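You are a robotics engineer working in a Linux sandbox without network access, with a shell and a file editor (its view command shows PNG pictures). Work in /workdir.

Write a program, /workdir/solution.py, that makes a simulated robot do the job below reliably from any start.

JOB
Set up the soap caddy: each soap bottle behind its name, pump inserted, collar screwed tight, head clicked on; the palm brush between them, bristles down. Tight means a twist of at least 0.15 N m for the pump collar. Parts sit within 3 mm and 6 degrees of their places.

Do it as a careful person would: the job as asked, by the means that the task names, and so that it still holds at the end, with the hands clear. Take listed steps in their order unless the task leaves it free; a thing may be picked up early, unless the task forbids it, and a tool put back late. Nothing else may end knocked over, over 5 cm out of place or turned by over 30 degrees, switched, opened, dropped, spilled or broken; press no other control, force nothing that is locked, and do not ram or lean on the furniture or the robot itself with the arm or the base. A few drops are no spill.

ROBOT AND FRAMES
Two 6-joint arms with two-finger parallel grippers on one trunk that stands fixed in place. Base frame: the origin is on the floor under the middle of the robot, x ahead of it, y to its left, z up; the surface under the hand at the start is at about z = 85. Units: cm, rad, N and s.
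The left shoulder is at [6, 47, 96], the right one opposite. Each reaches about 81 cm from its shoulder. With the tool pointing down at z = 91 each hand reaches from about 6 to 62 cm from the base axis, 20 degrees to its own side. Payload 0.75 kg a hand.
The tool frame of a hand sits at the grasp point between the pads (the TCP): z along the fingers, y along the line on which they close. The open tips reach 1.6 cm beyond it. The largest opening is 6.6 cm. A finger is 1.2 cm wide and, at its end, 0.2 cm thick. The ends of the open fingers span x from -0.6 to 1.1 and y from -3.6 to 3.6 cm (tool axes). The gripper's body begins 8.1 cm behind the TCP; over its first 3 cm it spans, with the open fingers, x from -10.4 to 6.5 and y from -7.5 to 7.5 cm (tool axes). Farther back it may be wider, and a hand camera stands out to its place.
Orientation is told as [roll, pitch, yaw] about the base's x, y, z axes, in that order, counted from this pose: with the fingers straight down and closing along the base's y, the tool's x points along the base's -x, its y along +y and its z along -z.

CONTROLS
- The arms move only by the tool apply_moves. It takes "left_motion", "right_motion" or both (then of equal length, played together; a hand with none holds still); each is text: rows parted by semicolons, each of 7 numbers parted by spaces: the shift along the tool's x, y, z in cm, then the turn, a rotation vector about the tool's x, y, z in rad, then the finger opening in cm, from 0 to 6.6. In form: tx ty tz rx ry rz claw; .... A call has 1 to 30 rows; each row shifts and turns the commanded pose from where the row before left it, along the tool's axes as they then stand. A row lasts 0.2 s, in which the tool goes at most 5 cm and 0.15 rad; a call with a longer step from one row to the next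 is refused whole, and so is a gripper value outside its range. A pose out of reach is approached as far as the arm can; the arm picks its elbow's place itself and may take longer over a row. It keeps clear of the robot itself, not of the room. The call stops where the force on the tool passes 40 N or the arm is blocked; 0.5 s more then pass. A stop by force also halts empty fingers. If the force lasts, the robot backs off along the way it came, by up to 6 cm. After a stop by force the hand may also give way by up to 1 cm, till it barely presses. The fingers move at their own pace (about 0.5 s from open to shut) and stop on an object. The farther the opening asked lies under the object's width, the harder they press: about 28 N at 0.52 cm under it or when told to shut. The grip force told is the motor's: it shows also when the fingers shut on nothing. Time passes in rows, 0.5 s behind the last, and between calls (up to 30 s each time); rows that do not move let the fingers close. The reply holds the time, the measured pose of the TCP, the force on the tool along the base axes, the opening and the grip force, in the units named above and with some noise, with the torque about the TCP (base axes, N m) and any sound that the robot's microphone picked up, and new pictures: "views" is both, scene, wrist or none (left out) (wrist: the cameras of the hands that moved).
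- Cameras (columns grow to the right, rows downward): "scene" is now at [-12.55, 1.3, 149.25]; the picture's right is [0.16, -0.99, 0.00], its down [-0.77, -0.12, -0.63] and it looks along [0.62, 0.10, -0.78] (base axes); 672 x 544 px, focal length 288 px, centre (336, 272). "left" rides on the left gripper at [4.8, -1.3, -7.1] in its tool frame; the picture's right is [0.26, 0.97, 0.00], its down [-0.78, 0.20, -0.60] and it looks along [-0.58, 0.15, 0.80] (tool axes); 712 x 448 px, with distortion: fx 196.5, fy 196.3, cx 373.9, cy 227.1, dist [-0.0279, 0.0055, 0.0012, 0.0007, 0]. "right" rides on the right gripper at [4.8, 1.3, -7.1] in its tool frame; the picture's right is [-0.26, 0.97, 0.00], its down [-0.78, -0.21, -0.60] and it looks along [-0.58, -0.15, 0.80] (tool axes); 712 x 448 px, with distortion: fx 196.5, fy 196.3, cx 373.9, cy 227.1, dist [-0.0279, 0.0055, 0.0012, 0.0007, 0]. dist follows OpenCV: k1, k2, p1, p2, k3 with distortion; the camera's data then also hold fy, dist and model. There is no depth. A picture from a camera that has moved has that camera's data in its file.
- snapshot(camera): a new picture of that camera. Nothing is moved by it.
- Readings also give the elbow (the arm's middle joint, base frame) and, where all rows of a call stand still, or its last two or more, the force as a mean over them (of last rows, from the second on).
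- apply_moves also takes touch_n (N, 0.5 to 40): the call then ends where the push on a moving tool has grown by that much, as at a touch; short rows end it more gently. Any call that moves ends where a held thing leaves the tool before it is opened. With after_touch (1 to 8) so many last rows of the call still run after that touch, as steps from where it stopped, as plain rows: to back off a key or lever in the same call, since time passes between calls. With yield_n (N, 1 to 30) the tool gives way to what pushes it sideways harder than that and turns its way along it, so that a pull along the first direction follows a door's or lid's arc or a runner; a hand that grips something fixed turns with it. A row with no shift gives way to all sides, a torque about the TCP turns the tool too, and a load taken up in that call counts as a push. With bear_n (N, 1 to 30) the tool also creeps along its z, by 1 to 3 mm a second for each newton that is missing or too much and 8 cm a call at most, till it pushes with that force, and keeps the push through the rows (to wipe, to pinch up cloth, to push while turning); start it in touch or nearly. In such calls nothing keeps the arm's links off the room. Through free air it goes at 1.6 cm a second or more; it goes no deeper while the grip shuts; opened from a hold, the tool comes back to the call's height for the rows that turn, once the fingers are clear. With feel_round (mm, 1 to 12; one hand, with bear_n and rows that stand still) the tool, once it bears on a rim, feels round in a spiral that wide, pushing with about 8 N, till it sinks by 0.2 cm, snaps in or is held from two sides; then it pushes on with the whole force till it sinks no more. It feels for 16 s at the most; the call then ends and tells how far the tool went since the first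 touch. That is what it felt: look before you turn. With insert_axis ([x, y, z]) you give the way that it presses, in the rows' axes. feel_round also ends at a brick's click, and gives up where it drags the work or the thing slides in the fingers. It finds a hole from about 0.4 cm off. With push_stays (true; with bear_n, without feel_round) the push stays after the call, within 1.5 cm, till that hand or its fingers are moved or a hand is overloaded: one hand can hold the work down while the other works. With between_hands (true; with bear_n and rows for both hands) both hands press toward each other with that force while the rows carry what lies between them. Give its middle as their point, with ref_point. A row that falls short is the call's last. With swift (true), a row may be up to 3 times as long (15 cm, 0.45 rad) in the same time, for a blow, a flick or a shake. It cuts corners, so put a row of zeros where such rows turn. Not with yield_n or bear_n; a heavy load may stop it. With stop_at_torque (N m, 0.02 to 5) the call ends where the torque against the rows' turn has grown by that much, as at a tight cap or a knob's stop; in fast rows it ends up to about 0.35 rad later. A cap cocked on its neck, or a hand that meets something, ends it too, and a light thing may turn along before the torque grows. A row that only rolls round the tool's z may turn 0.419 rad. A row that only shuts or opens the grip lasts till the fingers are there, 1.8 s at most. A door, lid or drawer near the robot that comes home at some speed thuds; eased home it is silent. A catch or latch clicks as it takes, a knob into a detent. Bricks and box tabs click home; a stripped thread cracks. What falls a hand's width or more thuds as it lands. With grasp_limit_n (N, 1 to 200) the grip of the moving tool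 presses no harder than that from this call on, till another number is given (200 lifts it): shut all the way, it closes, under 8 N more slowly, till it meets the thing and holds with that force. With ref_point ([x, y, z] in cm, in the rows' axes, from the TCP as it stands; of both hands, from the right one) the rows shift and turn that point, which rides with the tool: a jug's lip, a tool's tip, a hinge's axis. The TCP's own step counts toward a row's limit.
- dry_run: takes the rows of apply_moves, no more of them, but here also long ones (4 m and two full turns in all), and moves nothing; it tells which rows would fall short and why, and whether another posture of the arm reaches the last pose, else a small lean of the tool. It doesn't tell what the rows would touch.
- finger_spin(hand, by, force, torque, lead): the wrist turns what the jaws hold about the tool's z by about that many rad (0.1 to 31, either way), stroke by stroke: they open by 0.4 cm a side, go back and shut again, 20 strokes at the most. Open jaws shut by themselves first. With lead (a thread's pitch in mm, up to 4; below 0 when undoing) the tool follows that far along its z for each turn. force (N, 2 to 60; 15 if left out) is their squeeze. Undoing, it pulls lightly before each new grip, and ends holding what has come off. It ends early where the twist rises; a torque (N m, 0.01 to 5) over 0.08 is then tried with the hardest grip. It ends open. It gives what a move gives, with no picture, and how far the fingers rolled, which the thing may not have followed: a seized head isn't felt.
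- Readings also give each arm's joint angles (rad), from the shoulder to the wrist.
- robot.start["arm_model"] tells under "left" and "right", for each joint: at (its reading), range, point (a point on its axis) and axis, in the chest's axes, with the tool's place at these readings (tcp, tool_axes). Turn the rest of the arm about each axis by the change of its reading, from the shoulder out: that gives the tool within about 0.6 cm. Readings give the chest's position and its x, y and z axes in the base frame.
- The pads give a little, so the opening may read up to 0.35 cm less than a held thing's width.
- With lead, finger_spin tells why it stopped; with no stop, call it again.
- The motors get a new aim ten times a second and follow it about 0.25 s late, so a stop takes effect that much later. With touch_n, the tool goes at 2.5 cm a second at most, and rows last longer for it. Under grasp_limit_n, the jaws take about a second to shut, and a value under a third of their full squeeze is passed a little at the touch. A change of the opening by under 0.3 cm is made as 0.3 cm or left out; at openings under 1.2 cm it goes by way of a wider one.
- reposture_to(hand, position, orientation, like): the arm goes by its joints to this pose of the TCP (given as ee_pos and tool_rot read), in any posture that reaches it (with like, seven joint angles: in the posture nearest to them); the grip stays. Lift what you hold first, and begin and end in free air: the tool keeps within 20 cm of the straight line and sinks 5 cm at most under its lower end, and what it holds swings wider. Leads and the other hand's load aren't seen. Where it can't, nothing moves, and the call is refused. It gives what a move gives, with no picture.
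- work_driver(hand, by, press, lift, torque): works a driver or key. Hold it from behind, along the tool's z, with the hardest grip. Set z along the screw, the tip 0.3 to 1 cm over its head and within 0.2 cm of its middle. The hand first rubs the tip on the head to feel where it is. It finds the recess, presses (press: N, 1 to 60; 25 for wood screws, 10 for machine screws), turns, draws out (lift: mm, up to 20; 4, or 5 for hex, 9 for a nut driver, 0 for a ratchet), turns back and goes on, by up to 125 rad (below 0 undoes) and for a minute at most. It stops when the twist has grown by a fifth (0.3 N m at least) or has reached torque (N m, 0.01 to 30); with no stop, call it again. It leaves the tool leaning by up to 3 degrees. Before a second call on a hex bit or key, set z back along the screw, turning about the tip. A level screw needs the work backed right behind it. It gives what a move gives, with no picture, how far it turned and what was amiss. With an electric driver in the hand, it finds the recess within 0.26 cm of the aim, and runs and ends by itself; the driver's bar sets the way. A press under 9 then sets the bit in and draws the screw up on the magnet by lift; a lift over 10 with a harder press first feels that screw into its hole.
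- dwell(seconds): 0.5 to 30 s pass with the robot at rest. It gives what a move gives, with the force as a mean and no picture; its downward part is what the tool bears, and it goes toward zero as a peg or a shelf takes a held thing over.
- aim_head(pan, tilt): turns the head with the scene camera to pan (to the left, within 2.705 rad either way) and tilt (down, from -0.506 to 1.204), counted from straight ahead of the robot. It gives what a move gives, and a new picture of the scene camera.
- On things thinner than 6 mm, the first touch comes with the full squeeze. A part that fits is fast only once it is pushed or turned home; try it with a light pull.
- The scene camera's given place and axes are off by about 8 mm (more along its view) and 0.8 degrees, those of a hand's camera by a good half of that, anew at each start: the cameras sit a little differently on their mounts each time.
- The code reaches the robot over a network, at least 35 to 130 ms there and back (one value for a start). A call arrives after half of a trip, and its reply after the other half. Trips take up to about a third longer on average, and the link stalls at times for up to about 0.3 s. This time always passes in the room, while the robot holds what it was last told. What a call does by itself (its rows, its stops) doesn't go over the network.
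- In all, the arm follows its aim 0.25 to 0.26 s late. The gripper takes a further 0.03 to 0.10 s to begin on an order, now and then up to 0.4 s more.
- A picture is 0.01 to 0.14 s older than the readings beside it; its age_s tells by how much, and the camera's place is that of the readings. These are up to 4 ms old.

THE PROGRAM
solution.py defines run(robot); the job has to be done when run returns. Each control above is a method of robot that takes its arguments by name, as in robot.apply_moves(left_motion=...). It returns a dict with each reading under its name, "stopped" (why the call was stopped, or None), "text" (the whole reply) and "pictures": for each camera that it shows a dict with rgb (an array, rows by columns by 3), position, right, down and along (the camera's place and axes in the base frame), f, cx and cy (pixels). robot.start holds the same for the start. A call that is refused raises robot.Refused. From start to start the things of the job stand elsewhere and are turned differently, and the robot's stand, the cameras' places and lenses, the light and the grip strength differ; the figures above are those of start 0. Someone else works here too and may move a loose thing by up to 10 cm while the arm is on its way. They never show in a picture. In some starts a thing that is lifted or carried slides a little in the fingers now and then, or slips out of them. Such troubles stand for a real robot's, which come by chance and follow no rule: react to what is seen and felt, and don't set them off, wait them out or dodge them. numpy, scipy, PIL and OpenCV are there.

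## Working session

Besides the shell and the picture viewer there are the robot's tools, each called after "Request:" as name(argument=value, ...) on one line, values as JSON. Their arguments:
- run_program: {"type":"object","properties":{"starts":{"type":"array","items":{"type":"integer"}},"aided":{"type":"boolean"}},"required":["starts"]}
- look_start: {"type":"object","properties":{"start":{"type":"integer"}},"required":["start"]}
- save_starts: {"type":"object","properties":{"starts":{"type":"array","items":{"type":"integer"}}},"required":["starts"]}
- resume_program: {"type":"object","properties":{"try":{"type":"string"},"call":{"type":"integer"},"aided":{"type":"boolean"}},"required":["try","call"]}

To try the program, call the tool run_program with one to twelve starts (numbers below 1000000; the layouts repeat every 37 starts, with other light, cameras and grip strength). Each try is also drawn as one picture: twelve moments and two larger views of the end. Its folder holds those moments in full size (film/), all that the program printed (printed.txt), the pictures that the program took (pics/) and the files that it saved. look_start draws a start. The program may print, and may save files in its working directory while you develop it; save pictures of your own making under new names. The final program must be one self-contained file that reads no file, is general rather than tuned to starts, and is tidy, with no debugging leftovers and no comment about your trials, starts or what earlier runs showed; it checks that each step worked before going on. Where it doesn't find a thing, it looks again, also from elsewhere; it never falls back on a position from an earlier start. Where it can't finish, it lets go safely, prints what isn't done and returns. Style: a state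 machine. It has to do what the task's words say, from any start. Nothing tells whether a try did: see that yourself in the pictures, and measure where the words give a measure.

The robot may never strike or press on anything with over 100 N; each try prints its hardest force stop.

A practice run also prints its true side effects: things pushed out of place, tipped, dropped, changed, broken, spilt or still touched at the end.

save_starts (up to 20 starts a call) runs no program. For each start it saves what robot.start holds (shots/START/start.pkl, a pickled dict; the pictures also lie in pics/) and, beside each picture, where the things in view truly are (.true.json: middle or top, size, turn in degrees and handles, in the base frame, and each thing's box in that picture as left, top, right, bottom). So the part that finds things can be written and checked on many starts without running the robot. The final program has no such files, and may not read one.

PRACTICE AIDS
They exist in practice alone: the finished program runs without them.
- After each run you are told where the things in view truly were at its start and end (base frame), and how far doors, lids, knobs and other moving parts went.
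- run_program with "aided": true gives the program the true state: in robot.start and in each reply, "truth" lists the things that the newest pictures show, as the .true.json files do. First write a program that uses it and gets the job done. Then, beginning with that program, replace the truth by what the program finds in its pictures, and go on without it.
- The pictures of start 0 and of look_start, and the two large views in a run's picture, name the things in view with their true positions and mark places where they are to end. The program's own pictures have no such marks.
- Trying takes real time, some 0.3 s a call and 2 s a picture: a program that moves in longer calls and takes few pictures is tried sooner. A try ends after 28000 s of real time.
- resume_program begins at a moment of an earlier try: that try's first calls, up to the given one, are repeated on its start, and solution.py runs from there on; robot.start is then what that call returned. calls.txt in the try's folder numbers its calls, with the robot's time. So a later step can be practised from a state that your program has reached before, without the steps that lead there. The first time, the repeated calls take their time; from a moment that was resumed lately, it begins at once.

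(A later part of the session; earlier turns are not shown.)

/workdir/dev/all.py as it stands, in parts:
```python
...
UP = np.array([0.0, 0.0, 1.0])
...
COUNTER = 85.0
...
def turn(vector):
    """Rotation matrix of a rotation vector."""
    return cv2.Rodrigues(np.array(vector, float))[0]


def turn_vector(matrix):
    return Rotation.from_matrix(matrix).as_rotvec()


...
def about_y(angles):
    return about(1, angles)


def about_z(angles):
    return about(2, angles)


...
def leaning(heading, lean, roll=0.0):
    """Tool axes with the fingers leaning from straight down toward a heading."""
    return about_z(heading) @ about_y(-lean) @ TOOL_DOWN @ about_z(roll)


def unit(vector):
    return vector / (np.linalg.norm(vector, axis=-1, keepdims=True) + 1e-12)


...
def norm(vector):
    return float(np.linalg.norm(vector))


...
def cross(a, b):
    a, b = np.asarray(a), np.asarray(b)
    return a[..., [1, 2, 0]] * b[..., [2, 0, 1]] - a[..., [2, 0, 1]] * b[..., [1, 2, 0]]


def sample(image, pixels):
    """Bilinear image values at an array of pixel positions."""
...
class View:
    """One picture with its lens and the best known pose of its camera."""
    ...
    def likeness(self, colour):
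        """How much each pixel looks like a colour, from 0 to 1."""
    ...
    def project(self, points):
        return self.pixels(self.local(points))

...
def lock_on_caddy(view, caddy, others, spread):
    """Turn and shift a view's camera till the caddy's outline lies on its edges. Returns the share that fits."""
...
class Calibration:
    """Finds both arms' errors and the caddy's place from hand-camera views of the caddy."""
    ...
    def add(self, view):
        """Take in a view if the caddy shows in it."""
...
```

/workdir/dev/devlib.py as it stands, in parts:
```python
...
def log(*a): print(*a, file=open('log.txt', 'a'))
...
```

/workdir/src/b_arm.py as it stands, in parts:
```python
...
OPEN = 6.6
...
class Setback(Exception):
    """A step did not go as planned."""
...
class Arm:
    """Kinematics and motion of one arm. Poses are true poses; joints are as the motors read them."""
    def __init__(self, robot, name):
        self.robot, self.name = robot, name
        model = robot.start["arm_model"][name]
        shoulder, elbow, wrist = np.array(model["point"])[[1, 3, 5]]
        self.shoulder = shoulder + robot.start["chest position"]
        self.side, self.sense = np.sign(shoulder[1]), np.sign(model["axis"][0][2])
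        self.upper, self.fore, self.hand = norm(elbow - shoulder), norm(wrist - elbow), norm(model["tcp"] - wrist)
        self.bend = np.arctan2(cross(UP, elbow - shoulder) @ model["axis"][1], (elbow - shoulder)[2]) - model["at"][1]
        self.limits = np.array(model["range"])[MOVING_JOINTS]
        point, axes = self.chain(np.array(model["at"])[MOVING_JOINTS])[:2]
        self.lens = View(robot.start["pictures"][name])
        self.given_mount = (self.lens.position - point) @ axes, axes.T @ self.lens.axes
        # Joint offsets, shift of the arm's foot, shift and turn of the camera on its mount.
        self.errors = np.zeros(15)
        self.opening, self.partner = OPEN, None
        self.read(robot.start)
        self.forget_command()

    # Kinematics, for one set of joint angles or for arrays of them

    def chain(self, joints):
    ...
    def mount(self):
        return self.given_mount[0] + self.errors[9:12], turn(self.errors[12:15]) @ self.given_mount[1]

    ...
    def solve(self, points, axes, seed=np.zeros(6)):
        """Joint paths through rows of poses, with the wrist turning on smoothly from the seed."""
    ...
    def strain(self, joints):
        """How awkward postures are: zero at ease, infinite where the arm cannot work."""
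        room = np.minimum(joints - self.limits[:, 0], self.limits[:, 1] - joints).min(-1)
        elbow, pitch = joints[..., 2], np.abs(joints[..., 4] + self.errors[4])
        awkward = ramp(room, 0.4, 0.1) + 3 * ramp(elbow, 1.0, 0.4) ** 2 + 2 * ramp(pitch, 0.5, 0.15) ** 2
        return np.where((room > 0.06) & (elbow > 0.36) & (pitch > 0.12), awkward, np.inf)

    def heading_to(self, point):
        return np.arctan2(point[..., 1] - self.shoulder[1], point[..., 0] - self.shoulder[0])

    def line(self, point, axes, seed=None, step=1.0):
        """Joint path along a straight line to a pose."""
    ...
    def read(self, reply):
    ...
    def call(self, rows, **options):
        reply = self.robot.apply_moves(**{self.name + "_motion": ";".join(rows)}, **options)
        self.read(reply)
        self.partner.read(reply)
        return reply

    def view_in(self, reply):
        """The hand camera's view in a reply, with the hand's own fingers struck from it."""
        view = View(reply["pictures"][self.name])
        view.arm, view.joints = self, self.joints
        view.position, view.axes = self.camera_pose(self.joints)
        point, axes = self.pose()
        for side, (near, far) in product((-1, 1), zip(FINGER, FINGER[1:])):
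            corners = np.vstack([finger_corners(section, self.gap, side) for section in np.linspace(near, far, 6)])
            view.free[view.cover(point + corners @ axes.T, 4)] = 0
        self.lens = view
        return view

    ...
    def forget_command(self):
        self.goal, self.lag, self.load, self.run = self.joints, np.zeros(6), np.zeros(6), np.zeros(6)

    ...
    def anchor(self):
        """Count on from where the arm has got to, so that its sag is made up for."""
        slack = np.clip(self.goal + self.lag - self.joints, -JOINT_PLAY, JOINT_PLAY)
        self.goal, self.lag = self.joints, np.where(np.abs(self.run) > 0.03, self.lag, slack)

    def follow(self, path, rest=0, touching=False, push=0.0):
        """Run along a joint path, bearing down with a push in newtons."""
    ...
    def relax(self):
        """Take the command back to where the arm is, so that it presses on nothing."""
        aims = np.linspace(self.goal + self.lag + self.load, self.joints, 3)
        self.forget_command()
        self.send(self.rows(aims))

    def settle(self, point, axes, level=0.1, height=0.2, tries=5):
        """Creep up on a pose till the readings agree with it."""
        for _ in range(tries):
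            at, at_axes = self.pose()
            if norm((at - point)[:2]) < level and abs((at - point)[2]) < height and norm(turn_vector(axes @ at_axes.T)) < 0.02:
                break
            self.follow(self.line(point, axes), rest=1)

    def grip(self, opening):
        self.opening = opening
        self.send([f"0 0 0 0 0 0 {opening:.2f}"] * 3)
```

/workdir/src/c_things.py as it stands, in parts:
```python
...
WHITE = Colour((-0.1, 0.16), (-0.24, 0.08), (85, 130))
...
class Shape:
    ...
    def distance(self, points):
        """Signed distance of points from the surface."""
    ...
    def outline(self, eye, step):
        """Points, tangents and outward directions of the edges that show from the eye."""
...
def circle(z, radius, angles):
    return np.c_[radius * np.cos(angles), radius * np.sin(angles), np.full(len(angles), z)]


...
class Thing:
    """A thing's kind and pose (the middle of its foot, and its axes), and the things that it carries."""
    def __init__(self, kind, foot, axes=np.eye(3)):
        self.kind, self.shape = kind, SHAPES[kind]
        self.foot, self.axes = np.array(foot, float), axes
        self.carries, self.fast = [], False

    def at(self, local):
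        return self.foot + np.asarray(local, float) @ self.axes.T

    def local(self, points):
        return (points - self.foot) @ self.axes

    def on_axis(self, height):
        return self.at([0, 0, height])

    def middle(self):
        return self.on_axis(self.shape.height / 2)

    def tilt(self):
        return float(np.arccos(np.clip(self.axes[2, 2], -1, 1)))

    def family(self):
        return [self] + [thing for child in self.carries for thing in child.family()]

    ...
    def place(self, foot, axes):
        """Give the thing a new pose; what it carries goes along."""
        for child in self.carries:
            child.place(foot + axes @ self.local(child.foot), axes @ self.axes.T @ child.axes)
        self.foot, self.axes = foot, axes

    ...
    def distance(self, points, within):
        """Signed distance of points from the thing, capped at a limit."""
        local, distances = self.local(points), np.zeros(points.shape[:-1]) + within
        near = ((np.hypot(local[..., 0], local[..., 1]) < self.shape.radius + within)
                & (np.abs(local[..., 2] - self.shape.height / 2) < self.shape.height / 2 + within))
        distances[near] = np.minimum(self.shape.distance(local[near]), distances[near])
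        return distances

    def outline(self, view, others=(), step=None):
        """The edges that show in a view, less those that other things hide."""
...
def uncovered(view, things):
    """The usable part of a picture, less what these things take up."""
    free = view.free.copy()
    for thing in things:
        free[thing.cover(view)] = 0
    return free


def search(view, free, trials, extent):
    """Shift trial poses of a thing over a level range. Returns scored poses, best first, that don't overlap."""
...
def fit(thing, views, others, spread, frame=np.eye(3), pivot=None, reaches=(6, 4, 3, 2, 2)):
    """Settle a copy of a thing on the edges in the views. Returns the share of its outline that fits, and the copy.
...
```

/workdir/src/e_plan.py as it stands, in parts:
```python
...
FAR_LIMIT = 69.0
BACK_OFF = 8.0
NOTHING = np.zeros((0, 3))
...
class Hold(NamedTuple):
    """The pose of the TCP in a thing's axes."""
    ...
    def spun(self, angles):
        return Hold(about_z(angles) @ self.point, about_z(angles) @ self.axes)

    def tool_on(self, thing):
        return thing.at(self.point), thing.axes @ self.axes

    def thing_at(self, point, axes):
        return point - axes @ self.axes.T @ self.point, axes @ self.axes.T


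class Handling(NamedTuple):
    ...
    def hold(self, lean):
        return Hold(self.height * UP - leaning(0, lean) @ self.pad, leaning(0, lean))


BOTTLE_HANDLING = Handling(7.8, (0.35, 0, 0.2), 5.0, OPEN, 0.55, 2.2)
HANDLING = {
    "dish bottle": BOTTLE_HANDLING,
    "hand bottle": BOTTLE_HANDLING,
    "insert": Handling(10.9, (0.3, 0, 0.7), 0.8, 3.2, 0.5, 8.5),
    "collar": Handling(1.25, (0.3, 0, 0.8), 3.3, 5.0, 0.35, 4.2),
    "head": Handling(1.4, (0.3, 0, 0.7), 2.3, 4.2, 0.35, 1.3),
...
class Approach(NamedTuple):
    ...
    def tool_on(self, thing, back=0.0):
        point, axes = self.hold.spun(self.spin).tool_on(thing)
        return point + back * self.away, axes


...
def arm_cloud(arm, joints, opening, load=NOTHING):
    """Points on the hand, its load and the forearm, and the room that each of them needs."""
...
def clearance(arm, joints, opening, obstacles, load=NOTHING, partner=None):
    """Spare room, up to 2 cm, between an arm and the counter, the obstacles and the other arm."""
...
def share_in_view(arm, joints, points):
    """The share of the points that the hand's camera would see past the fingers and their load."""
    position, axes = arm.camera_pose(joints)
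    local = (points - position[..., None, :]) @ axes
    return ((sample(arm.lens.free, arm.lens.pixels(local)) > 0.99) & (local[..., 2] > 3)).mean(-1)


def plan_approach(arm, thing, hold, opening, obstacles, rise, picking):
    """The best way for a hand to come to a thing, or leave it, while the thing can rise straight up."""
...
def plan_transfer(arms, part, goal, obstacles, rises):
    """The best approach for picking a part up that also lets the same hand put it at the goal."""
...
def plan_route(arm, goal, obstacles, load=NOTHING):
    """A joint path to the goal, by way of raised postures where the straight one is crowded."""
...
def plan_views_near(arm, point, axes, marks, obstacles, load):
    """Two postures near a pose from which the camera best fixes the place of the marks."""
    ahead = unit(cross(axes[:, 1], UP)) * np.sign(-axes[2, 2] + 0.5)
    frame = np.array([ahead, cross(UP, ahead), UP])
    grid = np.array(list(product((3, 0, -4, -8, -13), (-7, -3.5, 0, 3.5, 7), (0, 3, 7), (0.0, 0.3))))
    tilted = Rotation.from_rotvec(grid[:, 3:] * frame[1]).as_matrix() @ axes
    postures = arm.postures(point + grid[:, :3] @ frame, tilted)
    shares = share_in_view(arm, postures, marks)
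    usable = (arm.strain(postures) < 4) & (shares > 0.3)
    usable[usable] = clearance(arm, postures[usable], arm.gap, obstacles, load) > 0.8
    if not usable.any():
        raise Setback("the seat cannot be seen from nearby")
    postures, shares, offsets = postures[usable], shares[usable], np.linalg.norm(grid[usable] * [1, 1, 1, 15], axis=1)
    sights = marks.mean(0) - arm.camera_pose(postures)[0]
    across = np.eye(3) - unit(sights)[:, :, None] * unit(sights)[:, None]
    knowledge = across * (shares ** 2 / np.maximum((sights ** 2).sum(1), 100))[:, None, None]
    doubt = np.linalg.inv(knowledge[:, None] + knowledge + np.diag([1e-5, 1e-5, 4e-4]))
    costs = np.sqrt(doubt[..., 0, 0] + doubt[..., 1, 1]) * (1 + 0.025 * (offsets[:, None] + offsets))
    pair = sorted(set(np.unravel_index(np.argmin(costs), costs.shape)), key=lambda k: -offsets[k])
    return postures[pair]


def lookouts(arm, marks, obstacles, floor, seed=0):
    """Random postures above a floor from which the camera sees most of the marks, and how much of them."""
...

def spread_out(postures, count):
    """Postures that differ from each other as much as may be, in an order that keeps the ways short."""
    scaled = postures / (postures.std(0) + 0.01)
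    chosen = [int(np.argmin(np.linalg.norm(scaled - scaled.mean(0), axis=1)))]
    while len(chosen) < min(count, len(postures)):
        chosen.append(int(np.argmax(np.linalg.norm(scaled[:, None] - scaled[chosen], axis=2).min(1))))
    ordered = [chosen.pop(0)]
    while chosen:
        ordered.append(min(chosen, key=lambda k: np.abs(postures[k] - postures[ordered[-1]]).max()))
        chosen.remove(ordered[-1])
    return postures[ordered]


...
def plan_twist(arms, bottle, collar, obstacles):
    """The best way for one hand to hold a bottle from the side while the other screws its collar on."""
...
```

```bash
cd /workdir; cat > src/f_scene.py <<'E'


# ---------------------------------------------------------------- what is on the counter

STOCK = {"caddy": 1, "stand": 1, "dish bottle": 1, "hand bottle": 1, "brush": 1, "collar": 2, "head": 2, "insert": 2}
WORK_MIDDLE, WORK_EXTENT = np.array([51.5, 8.0, COUNTER]), (24.5, 53.0)
UPRIGHT_YAWS = {"caddy": range(40, 141, 5), "stand": range(0, 180, 10), "head": range(0, 360, 20), "insert": ()}
LEAST_SCORE = {"caddy": 0.6, "stand": 0.45, "dish bottle": 0.45, "hand bottle": 0.35, "brush": 0.35,
               "collar": 0.6, "head": 0.62, "insert": 0.55}
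# The ways in which a part comes to rest when it falls: how far it is tipped, and how it is rolled about its axis.
FALLEN = {"dish bottle": [(90, 0)], "hand bottle": [(90, 0)], "brush": [(98, 0)], "insert": [(84, 0)],
          "collar": [(90, 0)], "head": [(90, 90), (90, -90)]}
ON_COUNTER = (0.8, 0.8, 0.08, 0, 0, 0.15)
IN_SEAT = (0.25, 0.25, 0.08, 0.004, 0.004, 0)
GOOD_SHARE = 0.42


def resting(kind, spot, axes):
    """A thing with these axes that rests on the counter with its middle over a spot."""
    thing = Thing(kind, spot, axes)
    return thing.moved(np.r_[(spot - thing.middle())[:2], COUNTER - thing.at(thing.shape.skin)[:, 2].min()])


def upright_poses(kind, spot):
    return [Thing(kind, spot, about_z(np.radians(yaw))) for yaw in UPRIGHT_YAWS.get(kind, [0])]


def fallen_poses(kind, spot):
    return [resting(kind, spot, about_z(np.radians(yaw)) @ about_y(np.radians(tip)) @ about_z(np.radians(roll)))
            for tip, roll in FALLEN.get(kind, ()) for yaw in range(0, 360, 12)]


class Scene:
    """The things that rest on the counter, what they carry, and the thing in a hand."""

    def __init__(self):
        self.loose, self.held, self.decoys = [], None, []

    def things(self, without=None):
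        left_out = without.family() if without else []
        return [thing for root in self.loose for thing in root.family() if thing not in left_out]

    def all_of(self, kind):
        return [thing for thing in self.things() + (self.held.family() if self.held else []) if thing.kind == kind]

    def one(self, kind):
        return next(iter(self.all_of(kind)), None)

    def lineage(self, thing):
        """The things that carry a thing, from the counter up, and the thing itself."""
        return [carrier for carrier in self.things() if thing in carrier.family()]

    def remove(self, thing):
        carriers = self.lineage(thing)
        (carriers[-2].carries if len(carriers) > 1 else self.loose).remove(thing)

    def others(self, thing):
        return [other for other in self.things() if other is not thing]

    def match(self, thing, view, radius):
        """Search round a thing's place. Returns the best score, the pose there, and how much of it should show."""
        wide = radius > 5
        free = uncovered(view, self.things(thing) if wide else self.others(thing))
        expected = (sample(free, view.project(thing.outline(view)[0])) > 0.5).mean()
        if thing.kind == "head":
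            turns = np.radians(range(-180, 180, 20))
        elif len(thing.shape.boxes) or thing.tilt() > 0.5:
            turns = np.radians(range(-48, 49, 6) if wide else range(-12, 13, 4))
        else:
            turns = [0.0]
        found = search(view, free, [thing.moved(rotation=about_z(angle)) for angle in turns], (radius, radius))
        return (*(found[0] if found else (0.0, thing)), expected)

    def discover(self, kind, view, trials, extent):
        """Add the things of a kind that show in a view and are not known yet."""
        missing = STOCK[kind] - len(self.all_of(kind))
        if missing <= 0 or not trials:
            return
        found = [thing for score, thing in search(view, uncovered(view, self.things()), trials, extent)
                 if score > LEAST_SCORE[kind] and self.plausible(thing)]
        self.loose += found[:missing]
        if found and kind == "stand":
            found[0].carries = [Thing("insert", found[0].at([x, 0, 0.9])) for x in (-2.8, 2.8)]

    def plausible(self, thing):
        ruled_out = any(kind == thing.kind and norm(spot - thing.middle()) < 2.5 for kind, spot in self.decoys)
        skin = thing.at(thing.shape.skin)
        return not ruled_out and all(other.distance(skin, 0.0).min() > -0.9 for other in self.things(thing))

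    def take_stock(self, view):
        """Bring the known things up to date from a wide view, and add those that are missing."""
        for thing in sorted(self.loose, key=lambda thing: list(STOCK).index(thing.kind)):
            score, _, expected = self.match(thing, view, 1.6)
            if expected > 0.3 and score < 0.75 * expected * LEAST_SCORE[thing.kind]:
                score, pose, _ = self.match(thing, view, 12.0)
                if score > LEAST_SCORE[thing.kind] * (0.7 if thing.carries else 1.0):
                    thing.place(pose.foot, pose.axes)
                elif expected > 0.8 and not thing.carries and thing.kind != "caddy":
                    self.loose.remove(thing)
        for kind in STOCK:
            self.discover(kind, view, upright_poses(kind, WORK_MIDDLE), WORK_EXTENT)

    def locate(self, thing, views):
        """Fit a thing, and those that carry it, to close views. Returns whether it is there."""
        root, *carried = self.lineage(thing)
        share, pose = fit(root, views, self.others(root), ON_COUNTER, reaches=(8, 5, 4, 3, 2, 2))
        for radius, enough in ((2.5, 0.7), (12.0, GOOD_SHARE)):
            if share < enough:
                score, start, expected = self.match(root, views[-1], radius)
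                if score > 0.2 and (expected > 0.3 or root is thing):
                    recent = views if norm(start.foot - root.foot) < 2.5 else views[-1:]
                    other_share, other_pose = fit(start, recent, self.things(root), ON_COUNTER)
                    if other_share > max(share + 0.08, GOOD_SHARE):
                        share, pose = other_share, other_pose
        for member, inner in zip([root] + carried, carried + [None]):
            if share > GOOD_SHARE * 0.8:
                member.place(pose.foot, pose.axes)
            if inner:
                share, pose = fit(inner, views, self.others(inner), IN_SEAT)
        return share > GOOD_SHARE * 0.8

    def free_spots(self, view, room):
        """Places on the counter with bare room around them."""
        spots = np.array(list(product(np.arange(35, 52, 2.5), np.arange(-30, 41, 2.5), [COUNTER])))
        discs = spots[:, None] + np.vstack([circle(0, radius, np.linspace(0, 6.2, 20)) for radius in (0.8, 2.2, 3.6, 5)])
        bare = sample(view.colour, view.project(discs)).max((1, 2)) < 105
        for thing in self.things():
            bare &= np.linalg.norm(thing.at(thing.shape.skin)[:, :2] - spots[:, None, :2], axis=2).min(1) > room
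        return spots[bare]
E
cat > src/g_job.py <<'E'


# ---------------------------------------------------------------- the job

HOLE_SPACING = 7.5
CADDY_FLOOR = 0.8
# How high the foot of a seated part lies over the foot of the insert or bottle that takes it.
SEAT_HEIGHT = {"insert": 3.1, "collar": 7.9, "head": 10.8}
THREAD_TRAVEL = 0.6
CLICK_TRAVEL = 0.45
GIVE = 0.9
TWIST_WANTED = 0.26
MOST_SETBACKS = 7


class State(Enum):
    FIND_CADDY = auto()
    CALIBRATE = auto()
    READ_NAMES = auto()
    SURVEY = auto()
    CHOOSE = auto()
    SEEK = auto()
    PLAN = auto()
    PICK = auto()
    CARRY = auto()
    SEAT = auto()
    LET_GO = auto()
    BRACE = auto()
    SCREW = auto()
    CLICK = auto()
    RECOVER = auto()
    FINISH = auto()
    DONE = auto()


class Step(NamedTuple):
    action: str
    kind: str
    bottle: str = ""

    def __str__(self):
        return f"{self.action} the {self.kind}" + (f" of the {self.bottle}" if self.bottle not in ("", self.kind) else "")


class Job:
    """The state machine. Each state has a method of its name, which returns the next state."""

    def __init__(self, robot):
        self.robot, self.scene = robot, Scene()
        self.arms = left, right = Arm(robot, "left"), Arm(robot, "right")
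        left.partner, right.partner = right, left
        self.head_camera = self.overview = None
        self.holes, self.steps, self.step, self.setbacks = {}, [], None, {}
        # The part in transfer, the spot on the counter if it is not bound for its seat, and how it is held.
        self.part = self.spot = self.way = self.hold = self.twist = None
        self.hold_share = 0.0

    def run(self):
        state = State.FIND_CADDY
        while state is not State.DONE:
            try:
                state = getattr(self, state.name.lower())()
            except (Setback, self.robot.Refused) as setback:
                print(f"Setback in {state.name}: {setback}")
                self.setbacks[self.step] = self.setbacks.get(self.step, 0) + 1
                state = State.FINISH if self.setbacks[self.step] > MOST_SETBACKS + 4 else State.RECOVER

    # Knowledge

    def base_of(self, step):
        """The thing that takes the step's part, if it is ready for it."""
        if step.kind not in SEAT_HEIGHT:
            return self.scene.one("caddy")
        bottle = self.scene.one(step.bottle)
        return bottle and bottle.part(step.bottle if step.kind == "insert" else "insert")

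    def seated(self, step):
        base = self.base_of(step)
        return base and base.part(step.kind)

    def is_done(self, step):
        part = self.seated(step)
        return bool(part) and (step.action == "seat" or part.fast)

    def seat_of(self, step):
        base = self.base_of(step)
        if step.kind in SEAT_HEIGHT:
            return base.on_axis(SEAT_HEIGHT[step.kind])
        return base.at([self.holes[step.kind], 0, CADDY_FLOOR])

    def goal(self):
        """The part, upright where it is to be put."""
        return Thing(self.part.kind, self.seat_of(self.step) if self.spot is None else self.spot)

    def entry_depth(self):
        return HANDLING[self.part.kind].depth if self.spot is None else 0.0

    def rise_of(self, part):
        return HANDLING[part.kind].depth + 1.5 if part not in self.scene.loose else 3.0

    # Motion

    def load_of(self, arm):
        """Points on what the hand carries, in its own axes."""
        if not self.scene.held or arm is not self.way.arm:
            return NOTHING
        point, axes = self.hold.tool_on(self.scene.held)
        return (np.vstack([thing.at(thing.shape.skin) for thing in self.scene.held.family()]) - point) @ axes

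    def go(self, arm, posture):
        arm.follow(plan_route(arm, posture, self.scene.things(), self.load_of(arm)))

    def park(self, arm):
        point = np.array([33.0, 42.0 * arm.side, 116.0])
        lean = np.arccos(-self.hold.axes[2, 2]) if len(self.load_of(arm)) else 0.3
        if norm(arm.pose()[0] - point) > 3:
            self.go(arm, arm.postures(point, leaning(arm.heading_to(point), lean)))

    def back_away(self, arm, away, distance=6.0):
        point, axes = arm.pose()
        arm.follow(arm.line(point + distance * away, axes, step=1.5))

    def lower(self, arm, point, axes):
        """Lower the tool in short steps till something holds it up. Returns how far above the point that is."""
        arm.anchor()
        level = arm.pose()[0][2]
        while level > point[2] - GIVE and arm.pose()[0][2] - level < GIVE:
            level = max(level - 0.7, point[2] - GIVE - 0.01)
            arm.follow(arm.line(np.r_[point[:2], level], axes, arm.goal, 0.35), rest=1, touching=True)
        return arm.pose()[0][2] - point[2]

    def press(self, arm, pushes):
        """Bear down harder and harder till a snap is heard."""
        for push in pushes:
            if "snap" not in arm.heard:
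                point, axes = arm.pose()
                arm.follow(arm.line(point, axes, arm.goal).repeat(2, 0), rest=2, touching=True, push=push)
        return "snap" in arm.heard

    # Seeing

    def head_view(self):
        view = View(self.robot.snapshot(camera="scene")["pictures"]["scene"])
        view.position, view.axes = self.head_camera or (view.position, view.axes)
        return view

    def look(self, arm):
        """A hand's view; what the hand holds is checked in it and then struck from it."""
        view = arm.look()
        if len(self.load_of(arm)):
            self.check_hold(arm, view)
            view.free = uncovered(view, self.scene.held.family())
        return view

    def check_hold(self, arm, view):
        """Make sure that the part is still in the hand, and find its new pose if it has slid."""
        part, (point, axes) = self.scene.held, arm.pose()
        if arm.gap < 0.5 * HANDLING[part.kind].width:
            raise Setback(f"the {part.kind} is no longer in the hand")
        part.place(*self.hold.thing_at(point, axes))
        pivot, riders = HANDLING[part.kind].height, part.family()[1:]
        share, _ = fit(part, [view], riders, (0.02, 0.02, 0.02, 0.003, 0.003, 0.003), axes, pivot, (3, 2))
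        if share < 0.8 * self.hold_share:
            starts = [part.moved(-sunk * UP, turn(swing * axes[:, 1]), pivot)
                      for sunk, swing in product((0.0, 0.4, 0.9), (0.0, -0.15, 0.15))]
            best, pose = max((fit(start, [view], (), (0.25, 0.03, 0.25, 0.005, 0.1, 0.005), axes, pivot, (9, 6, 4, 3, 2))
                              for start in starts), key=lambda result: result[0])
            if best > share + 0.12:
                part.place(pose.foot, pose.axes)
                self.hold, self.hold_share = Hold(part.local(point), part.axes.T @ axes), best

    def watch(self, arm, thing, point, axes):
        """Fix a thing's place from two postures near a pose. Returns the views, or None if it is not there."""
        skin, views = thing.shape.skin, []
        marks = thing.at(skin[skin[:, 2] > thing.shape.height - 3.4])
        for posture in plan_views_near(arm, point, axes, marks, self.scene.things(), self.load_of(arm)):
            self.go(arm, posture)
            views.append(self.look(arm))
            before = thing.middle()
            found = self.scene.locate(thing, views)
            if found and norm(thing.middle() - before) > 2.5:
                return views[-1:]
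        return views if found else None

    # States: getting ready

    def find_caddy(self):
        for arm in self.arms:
            arm.opening = OPEN
            self.park(arm)
        for spot in ((45, 8), (50, 25), (50, -10)):
            offset = np.r_[spot, COUNTER] - self.robot.start["pictures"]["scene"]["position"]
            reply = self.robot.aim_head(pan=float(np.arctan2(offset[1], offset[0])), tilt=float(np.arcsin(-unit(offset)[2])))
            self.scene, self.head_camera = Scene(), None
            self.scene.take_stock(View(reply["pictures"]["scene"]))
            if self.scene.one("caddy"):
                return State.CALIBRATE
        raise Setback("the caddy is not in sight")

    def calibrate(self):
        caddy = self.scene.one("caddy")
        calibration = Calibration(self.arms, caddy, ())
        for arm in self.arms:
            arm.errors = np.zeros(15)
        for arm in self.arms:
            arm.view_in(self.robot.start)
            postures = lookouts(arm, caddy.at(caddy.shape.skin[::7]), self.scene.things(), COUNTER + 19,
                                self.setbacks.get(None, 0))[0]
            for posture in spread_out(postures, 8):
                self.go(arm, posture)
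                calibration.add(arm.look())
            self.park(arm)
            if calibration.count(arm) < 5 or min(calibration.shares) < 0.6:
                raise Setback("the views of the caddy do not agree")
        view = self.head_view()
        if lock_on_caddy(view, caddy, (), 0.04) < 0.5:
            raise Setback("the caddy is not where the hands saw it")
        self.head_camera, self.name_views = (view.position, view.axes), calibration.views
        self.scene.loose = [caddy]
        self.scene.take_stock(view)
        return State.READ_NAMES

    def read_names(self):
        caddy = self.scene.one("caddy")
        votes = [name_evidence(view, caddy, self.scene.others(caddy)) for view in self.name_views]
        far_side = np.sign(caddy.axes[0, 1]) * 3.5
        for arm, end in product(self.arms, (HOLE_SPACING, -HOLE_SPACING)):
            if abs(np.sum(votes)) < NAMES_READ:
                marks = caddy.at([[end + x, far_side, 1.5] for x in np.linspace(-2.5, 2.5, 9)])
                posture = lookout_behind(arm, marks, np.sign(far_side) * caddy.axes[:, 1], self.scene.things())
                if posture is not None:
                    self.park(arm.partner)
                    self.go(arm, posture)
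                    view = arm.look()
                    self.scene.locate(caddy, [view])
                    votes.append(name_evidence(view, caddy, self.scene.others(caddy)))
        if abs(np.sum(votes)) < NAMES_READ:
            raise Setback("the names on the caddy cannot be read")
        dish_end = np.sign(np.sum(votes)) * HOLE_SPACING
        self.holes = {"dish bottle": dish_end, "hand bottle": -dish_end, "brush": 0.0}
        bottles = sorted(("dish bottle", "hand bottle"), key=lambda kind: -caddy.at([self.holes[kind], 0, 0])[1])
        for bottle in bottles:
            self.steps += [Step("seat", bottle, bottle), Step("seat", "insert", bottle),
                           Step("seat", "collar", bottle), Step("tighten", "collar", bottle)]
        self.steps += [Step(action, "head", bottle) for bottle in bottles for action in ("seat", "click")]
        self.steps.append(Step("seat", "brush"))
        return State.SURVEY

    def survey(self):
        for arm in self.arms:
            self.park(arm)
        self.overview = self.head_view()
        self.scene.take_stock(self.overview)
        return State.CARRY if self.scene.held else State.CHOOSE

    # States: deciding

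    def open_steps(self):
        """The steps that can be taken, in order. A bottle that was taken out for its collar waits for that."""
        blocked = set()
        for step in self.steps:
            bottle = self.scene.one(step.bottle)
            waits = (step.kind == step.bottle and bottle and bottle.set_aside
                     and not any(self.given_up(other) for other in self.steps if other.bottle == step.bottle)
                     and not self.is_done(Step("tighten", "collar", step.bottle)))
            if self.is_done(step) or waits:
                continue
            if self.given_up(step) or (step.bottle in blocked and step.kind != step.bottle):
                blocked.add(step.bottle)
            else:
                yield step

    def given_up(self, step):
        return self.setbacks.get(step, 0) >= MOST_SETBACKS

    def choose(self):
        self.step = next(self.open_steps(), None)
        if self.step is None:
            return State.FINISH
        if self.step.action == "click":
            return State.CLICK
        if self.step.kind == "collar":
            bottle = self.scene.one(self.step.bottle)
            collar = Thing("collar", self.seat_of(self.step) - THREAD_TRAVEL * UP)
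            self.twist = plan_twist(self.arms, bottle, collar, self.scene.things())
            if self.twist.cost > 10.5 and not bottle.set_aside:
                return self.set_aside(bottle)
            if self.step.action == "tighten":
                return State.BRACE
        return State.PLAN

    def spare_parts(self):
        return [part for part in self.scene.all_of(self.step.kind) if self.scene.lineage(part)[0].kind in (part.kind, "stand")]

    def plan(self):
        if not self.spare_parts():
            return State.SEEK
        goal, depth = Thing(self.step.kind, self.seat_of(self.step)), HANDLING[self.step.kind].depth
        ways = [(plan_transfer(self.arms, part, goal, self.scene.things(part), (self.rise_of(part), depth + 1.5)), part)
                for part in self.spare_parts()]
        way, part = min(ways, key=lambda entry: entry[0].cost + 0.02 * norm(entry[1].foot - goal.foot))
        if way.cost < 9:
            self.way, self.part, self.spot = way, part, None
            return State.PICK
        return self.set_aside(self.scene.one(self.step.bottle) if part.kind == "insert" else part)

    def set_aside(self, part):
        """Plan to put a part on a free spot from which the step can be done."""
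        seat, obstacles, best = self.seat_of(self.step), self.scene.things(part), (np.inf, None, None)
        spots = self.scene.free_spots(self.overview, 6.5)
        for spot in sorted(spots, key=lambda spot: norm(spot - [40, 0, COUNTER]))[:24:2]:
            moved = Thing(part.kind, spot)
            if part.kind == self.step.kind:
                onward = plan_transfer(self.arms, moved, Thing(part.kind, seat), obstacles, (3.0, HANDLING[part.kind].depth + 1.5))
            else:
                collar = Thing("collar", spot + (SEAT_HEIGHT["insert"] + SEAT_HEIGHT["collar"] - THREAD_TRAVEL) * UP)
                onward = plan_twist(self.arms, moved, collar, obstacles + [moved])
            if onward.cost < best[0]:
                way = plan_transfer(self.arms, part, moved, obstacles, (self.rise_of(part), 2.0))
                best = min(best, (way.cost + onward.cost, way, spot), key=lambda entry: entry[0])
            if best[0] < 5:
                break
        if best[1] is None:
            raise Setback(f"no hand can bring the {part.kind} to where it is needed")
        self.part, (_, self.way, self.spot) = part, best
        return State.PICK

    def seek(self):
        """Look for a missing part, also lying down, and also with the hands' cameras."""
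        kind = self.step.kind
        self.scene.discover(kind, self.overview, fallen_poses(kind, WORK_MIDDLE), WORK_EXTENT)
        for x, y in product((38, 58), (0, 25, -25, 48)):
            if self.spare_parts():
                return State.PLAN
            spot, arm = np.array([x, y, COUNTER]), self.arms[y <= 0]
            postures, shares = lookouts(arm, spot + circle(0, 12, np.arange(12.0)), self.scene.things(), COUNTER + 21,
                                        self.setbacks.get(self.step, 0))
            if len(postures):
                self.park(arm.partner)
                self.go(arm, postures[np.argmax(shares)])
                view = arm.look()
                for sought in ("stand", kind) if kind == "insert" else (kind,):
                    self.scene.discover(sought, view, upright_poses(sought, spot), (13, 16))
                    self.scene.discover(sought, view, fallen_poses(sought, spot), (13, 16))
        if not self.spare_parts():
            self.scene.decoys = []
            raise Setback(f"no {kind} is in sight")
        return State.PLAN

    # States: moving a part

    def pick(self):
        arm, part, way, handling = self.way.arm, self.part, self.way, HANDLING[self.part.kind]
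        planned_point, planned_axes = way.tool_on(part)
        self.park(arm.partner)
        arm.opening = handling.opening
        views = self.watch(arm, part, *way.tool_on(part, 5.0))
        for back in (BACK_OFF, 3.0):
            if not views:
                self.lose_sight_of(part)
            point, axes = way.tool_on(part)
            if norm(point - planned_point) > 2.5 or norm(turn_vector(axes @ planned_axes.T)) > 0.35:
                return State.CHOOSE
            if back == BACK_OFF:
                self.go(arm, arm.postures(*way.tool_on(part, back)))
            else:
                arm.follow(arm.line(*way.tool_on(part, back), step=1.5))
                views = views if self.scene.locate(part, views + [arm.look()]) else None
        if not views:
            self.lose_sight_of(part)
        if norm(way.tool_on(part)[0] - point) > 1.0:
            self.back_away(arm, way.away)
            return State.CHOOSE
        point, axes = way.tool_on(part)
        arm.follow(arm.line(point, axes), rest=1)
        arm.settle(point, axes, 0.18, 0.2, 3)
        arm.grip(0)
        if abs(arm.gap - handling.width) > 0.6:
            raise Setback(f"the fingers did not close on the {part.kind}")
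        self.take_up(arm, part)
        return State.CARRY

    def lose_sight_of(self, part):
        if part in self.scene.loose and not part.carries:
            self.scene.loose.remove(part)
            self.scene.decoys.append((part.kind, part.middle()))
        raise Setback(f"the {part.kind} is not where it was seen")

    def take_up(self, arm, part):
        """Note how the fingers hold the part, and lift it clear."""
        view, rise, height = arm.look(), self.rise_of(part), HANDLING[part.kind].height
        point, axes = arm.pose()
        centred = part.moved(axes[:, 1] * ((point - part.on_axis(height)) @ axes[:, 1]))
        self.hold_share, pose = fit(centred, [view], self.scene.others(part), (0.04, 0.06, 0.04, 0.01, 0.01, 0.05), axes, height)
        part.place(pose.foot, pose.axes)
        self.scene.remove(part)
        self.scene.held, self.hold = part, Hold(part.local(point), part.axes.T @ axes)
        view.free = uncovered(view, part.family())
        arm.follow(arm.line(point + rise * UP, axes))

    def carry(self):
        arm, part, depth = self.way.arm, self.part, self.entry_depth()
        way = plan_approach(arm, self.goal(), self.hold, HANDLING[part.kind].opening, self.scene.things(), depth + 1.5, False)
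        if np.isinf(way.cost):
            return self.put_down()
        self.way = way
        if self.spot is None:
            point, axes = way.tool_on(self.goal())
            if not self.watch(arm, self.base_of(self.step), point + (depth + 2.0) * UP, axes):
                raise Setback(f"the seat of the {part.kind} is not where it was seen")
            if norm(way.tool_on(self.goal())[0] - point) > 2.0:
                return State.CARRY
        return State.SEAT

    def put_down(self):
        """Choose a free spot for the part in the hand."""
        arm, part = self.way.arm, self.part
        for spot in sorted(self.scene.free_spots(self.overview, 6.0), key=lambda spot: norm(spot - [40, 12 * arm.side, COUNTER]))[:20]:
            way = plan_approach(arm, Thing(part.kind, spot), self.hold, HANDLING[part.kind].opening, self.scene.things(), 2.0, False)
            if way.cost < 8 and part.kind != "insert":
                self.way, self.spot = way, spot
                return State.SEAT
        raise Setback(f"there is no place for the {part.kind}")

    def seat(self):
        arm, part, depth = self.way.arm, self.part, self.entry_depth()
        slack = {"head": CLICK_TRAVEL + 0.4, "collar": 1.3}.get(part.kind, 0.8) if self.spot is None else 1.5
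        nudges = [np.zeros(3)] * 2 + [0.12 * (1 + k // 4) * circle(0, 1, np.array([2.4 * k]))[0] for k in range(8)]
        point, axes = self.way.tool_on(self.goal())
        self.go(arm, arm.postures(point + (depth + 2.0) * UP, axes))
        for nudge in nudges:
            view = self.look(arm)
            if self.spot is None:
                self.scene.refine(self.base_of(self.step), view)
            point, axes = self.way._replace(hold=self.hold).tool_on(self.goal())
            point = point + nudge
            over = point + (min(depth, 2.8 if part.kind == "collar" else depth) + 0.6) * UP
            arm.follow(arm.line(point + (depth + 0.8) * UP, axes), rest=1)
            arm.follow(arm.line(over, axes), rest=1)
            arm.settle(over, axes, 0.07 if part.kind in ("collar", "head") else 0.13, 0.35, 6)
            arm.heard = []
            if self.lower(arm, point, axes) < slack:
                part.fast = part.kind == "head" and self.spot is None and self.press(arm, (15, 20, 24))
                return State.LET_GO
            arm.relax()
            arm.follow(arm.line(point + (depth + 1.5) * UP, axes))
        raise Setback(f"the {part.kind} does not go in")

    def let_go(self):
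        arm, part = self.way.arm, self.part
        arm.relax()
        part.place(*self.hold.thing_at(*arm.pose()))
        arm.grip(HANDLING[part.kind].opening)
        self.scene.held = None
        upright = turn(np.arcsin(min(1.0, norm(cross(part.axes[:, 2], UP)))) * unit(cross(part.axes[:, 2], UP))) @ part.axes
        part.place(self.goal().foot, upright)
        part.set_aside = self.spot is not None and part.kind != self.step.kind
        (self.base_of(self.step).carries if self.spot is None else self.scene.loose).append(part)
        self.back_away(arm, self.way.away, 3.0)
        share, pose = fit(part, [arm.look()], self.scene.others(part), (0.2, 0.2, 0.4, 0.02, 0.02, 0.05))
        self.back_away(arm, self.way.away, BACK_OFF - 3.0)
        if self.spot is None and (share < 0.2 or pose.foot[2] - part.foot[2] > 1.3):
            self.scene.remove(part)
            raise Setback(f"the {part.kind} does not sit in its place")
        return State.SURVEY

    # States: making parts fast

    def brace(self):
        if np.isinf(self.twist.cost):
            raise Setback("the hands cannot both reach the bottle")
        bottle, way = self.scene.one(self.step.bottle), self.twist.brace
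        arm, turner = way.arm, self.twist.turner
        collar = Thing("collar", self.seat_of(self.step) - THREAD_TRAVEL * UP)
        planned = bottle.middle()
        arm.opening, turner.arm.opening = OPEN, HANDLING["collar"].opening
        self.go(arm, arm.postures(*way.tool_on(Thing(bottle.kind, bottle.foot), 7.0)))
        if not self.scene.locate(bottle, [arm.look()]):
            raise Setback("the bottle is not where it was seen")
        if norm(bottle.middle() - planned) > 2.0:
            return State.SURVEY
        point, axes = way.tool_on(Thing(bottle.kind, bottle.foot))
        arm.follow(arm.line(point, axes), rest=1)
        arm.settle(point, axes, 0.15, 0.3, 3)
        arm.grip(0)
        if abs(arm.gap - BOTTLE_HANDLING.width) > 0.6:
            raise Setback("the fingers did not close on the bottle")
        self.go(turner.arm, turner.arm.postures(*turner.tool_on(collar, 6.0)))
        view = turner.arm.look()
        for thing in (bottle, bottle.part("insert")):
            self.scene.refine(thing, view)
        return State.SCREW

    def screw(self):
        (_, brace, turner, last_spin), handling = self.twist, HANDLING["collar"]
        arm, bottle = turner.arm, self.scene.one(self.step.bottle)
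        collar = Thing("collar", bottle.on_axis(SEAT_HEIGHT["insert"] + SEAT_HEIGHT["collar"] - THREAD_TRAVEL))
        spins = np.linspace(turner.spin, last_spin, int((turner.spin - last_spin) / 0.07) + 2)
        arm.follow(arm.line(*turner.tool_on(collar)), rest=1)
        turned, tight = 0.0, False
        while not tight and turned < 4 * 2 * np.pi:
            arm.settle(*turner.tool_on(collar), 0.2, 0.25, 3)
            arm.grip(0)
            if abs(arm.gap - handling.width) > 0.5:
                raise Setback("the fingers did not close on the collar")
            stroke = arm.solve(*turner.hold.spun(spins).tool_on(collar), arm.joints)
            arm.anchor()
            for first in range(1, len(stroke), 4):
                arm.follow(stroke[first:first + 4], rest=2, touching=True, push=4.0)
                turned += len(stroke[first:first + 4]) * (spins[0] - spins[1])
                tight = (arm.torque[2] - brace.arm.torque[2]) / 2 > TWIST_WANTED
                if tight:
                    break
            arm.relax()
            arm.grip(handling.opening)
            if not tight:
                arm.follow(stroke[::-1], rest=1)
        self.back_away(arm, -arm.pose()[1][:, 2])
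        self.park(arm)
        brace.arm.relax()
        brace.arm.grip(OPEN)
        self.back_away(brace.arm, brace.away, 7.0)
        if not tight:
            raise Setback("the collar does not get tight")
        self.seated(self.step).fast = True
        self.seated(self.step).place(bottle.part("insert").on_axis(SEAT_HEIGHT["collar"] - THREAD_TRAVEL), np.eye(3))
        return State.SURVEY

    def click(self):
        raise Setback("not written")

    # States: ending

    def recover(self):
        """Free the hands, but keep hold of a part that is being carried."""
        for arm in self.arms:
            carrying = len(self.load_of(arm)) > 0
            if carrying and arm.gap < 0.5 * HANDLING[self.part.kind].width:
                self.scene.held, carrying = None, False
            if not carrying and arm.opening == 0:
                arm.relax()
                arm.grip(min(OPEN, arm.gap + 2.5))
                self.back_away(arm, -arm.pose()[1][:, 2], 5.0)
        return State.SURVEY if self.steps else State.FIND_CADDY

    def finish(self):
        for step in self.steps:
            if not self.is_done(step):
                print(f"Not done: {step}")
        return State.DONE


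def run(robot):
    Job(robot).run()
E
python3 - <<'E'
s=open('src/c_things.py').read()
s=s.replace("self.carries, self.fast = [], False","self.carries, self.fast, self.set_aside = [], False, False")
open('src/c_things.py','w').write(s)
s=open('src/b_arm.py').read()
s=s.replace("self.opening, self.partner = OPEN, None","self.opening, self.partner, self.heard = OPEN, None, \"\"")
s=s.replace("        self.partner.read(reply)\n","        self.partner.read(reply)\n        self.heard += str(reply.get(\"heard\", \"\"))\n")
s=s.replace('''        view = View(reply["pictures"][self.name])
        view.arm, view.joints = self, self.joints''','''        view = View(reply["pictures"][self.name])
        view.arm, view.joints = self, self.joints''')
s=s.replace('''        self.lens = View(robot.start["pictures"][name])
        self.given_mount = (self.lens.position - point) @ axes, axes.T @ self.lens.axes''','''        camera = View(robot.start["pictures"][name])
        self.given_mount = (camera.position - point) @ axes, axes.T @ camera.axes''')
s=s.replace('''        self.forget_command()

    # Kinematics''','''        self.forget_command()
        self.view_in(robot.start)

    # Kinematics''')
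open('src/b_arm.py','w').write(s)
s=open('src/g_job.py').read()
s=s.replace("            arm.view_in(self.robot.start)\n","").replace("arm.heard = []","arm.heard = \"\"")
open('src/g_job.py','w').write(s)
s=open('src/f_scene.py').read()
s=s.replace('''    def locate(self, thing, views):''','''    def refine(self, thing, view):
        """Mend a thing's place a little by one more close view."""
        share, pose = fit(thing, [view], self.others(thing), (0.08, 0.08, 0.02, 0, 0, 0.002), reaches=(5, 3, 2, 2))
        if share > GOOD_SHARE:
            thing.place(pose.foot, pose.axes)

    def locate(self, thing, views):''')
s+='''

NAMES_READ = 0.12


def name_evidence(view, caddy, others):
    """Above zero if the green name shows at the caddy's +x end or the orange one at its -x end, below if swapped."""
    face, evidence = np.sign(caddy.local(view.position)[1]) * 3.5, 0.0
    ratio = np.log((view.colour[..., 0] + 4) / (view.colour[..., 1] + 4))
    free = uncovered(view, [other for other in others if norm(other.middle() - view.position) < norm(caddy.foot - view.position) + 5])
    plain = view.project(caddy.at([[x, face, 1.5] for x in np.linspace(-10, 10, 41)]))
    steep = abs(unit(caddy.local(view.position) - [0, face, 1.5])[1]) < 0.25 or abs(caddy.local(view.position)[1]) < 3.5
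    for end in () if steep else (1, -1):
        patch = view.project(caddy.at([[end * x, face, z] for x in np.arange(5.5, 9.6, 0.1) for z in (1.1, 1.3, 1.5, 1.7, 1.9)]))
        seen = (sample(free, patch) > 0.99) & (sample(view.colour, patch).max(-1) > 60)
        paper = (sample(free, plain) > 0.99) & (sample(view.likeness(WHITE), plain) > 0.3)
        if seen.mean() > 0.5 and paper.sum() > 5:
            tinge = (sample(ratio, patch)[seen] - np.median(sample(ratio, plain)[paper])).mean()
            evidence -= end * np.sign(tinge) * max(0.0, abs(tinge) - 0.025)
    return evidence
'''
open('src/f_scene.py','w').write(s)
s=open('src/e_plan.py').read()
s=s.replace('''def spread_out(''','''def lookout_behind(arm, marks, outward, obstacles):
    """A posture from which the camera sees marks on a face that is turned away from the robot, or None."""
    random, count = np.random.default_rng(0), 4000
    cameras = marks.mean(0) + np.outer(random.uniform(5, 15, count), outward) + random.uniform([0, -9, 14], [0, 9, 22], (count, 3))
    axes = leaning(arm.heading_to(cameras) + random.uniform(-0.7, 0.7, count), random.uniform(0, 1.1, count),
                   random.uniform(-3.0, 3.0, count))
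    postures = arm.postures(cameras - axes @ arm.mount()[0], axes)
    merit = share_in_view(arm, postures, marks) * (unit(cameras - marks.mean(0)) @ outward) * (arm.strain(postures) < 2)
    for k in np.argsort(-merit)[:300]:
        cloud, needs = arm_cloud(arm, postures[k], OPEN)
        low, far = (cloud[:, 2] - needs).min() < COUNTER + 11, cloud[:, 0].max() > FAR_LIMIT + 1
        if merit[k] > 0.15 and not low and not far and clearance(arm, postures[k], OPEN, obstacles) > 1.9:
            return postures[k]
    return None


def spread_out(''')
s=s.replace("grid = np.array(list(product((3, 0, -4, -8, -13), (-7, -3.5, 0, 3.5, 7), (0, 3, 7), (0.0, 0.3))))",
"tilts = (0.0, 0.3) if len(load) else (0.0, 0.35, 0.7)\n    grid = np.array(list(product((3, 0, -4, -8, -13), (-7, -3.5, 0, 3.5, 7), (0, 3, 7, 11), tilts)))")
s=s.replace("    ahead = unit(cross(axes[:, 1], UP)) * np.sign(-axes[2, 2] + 0.5)\n","    ahead = unit(cross(axes[:, 1], UP))\n")
open('src/e_plan.py','w').write(s)
E
cat dev/devlib.py | head -30 >/dev/null; python3 -m pyflakes src/*.py 2>/dev/null | head -3
```

```text
(no output)
```

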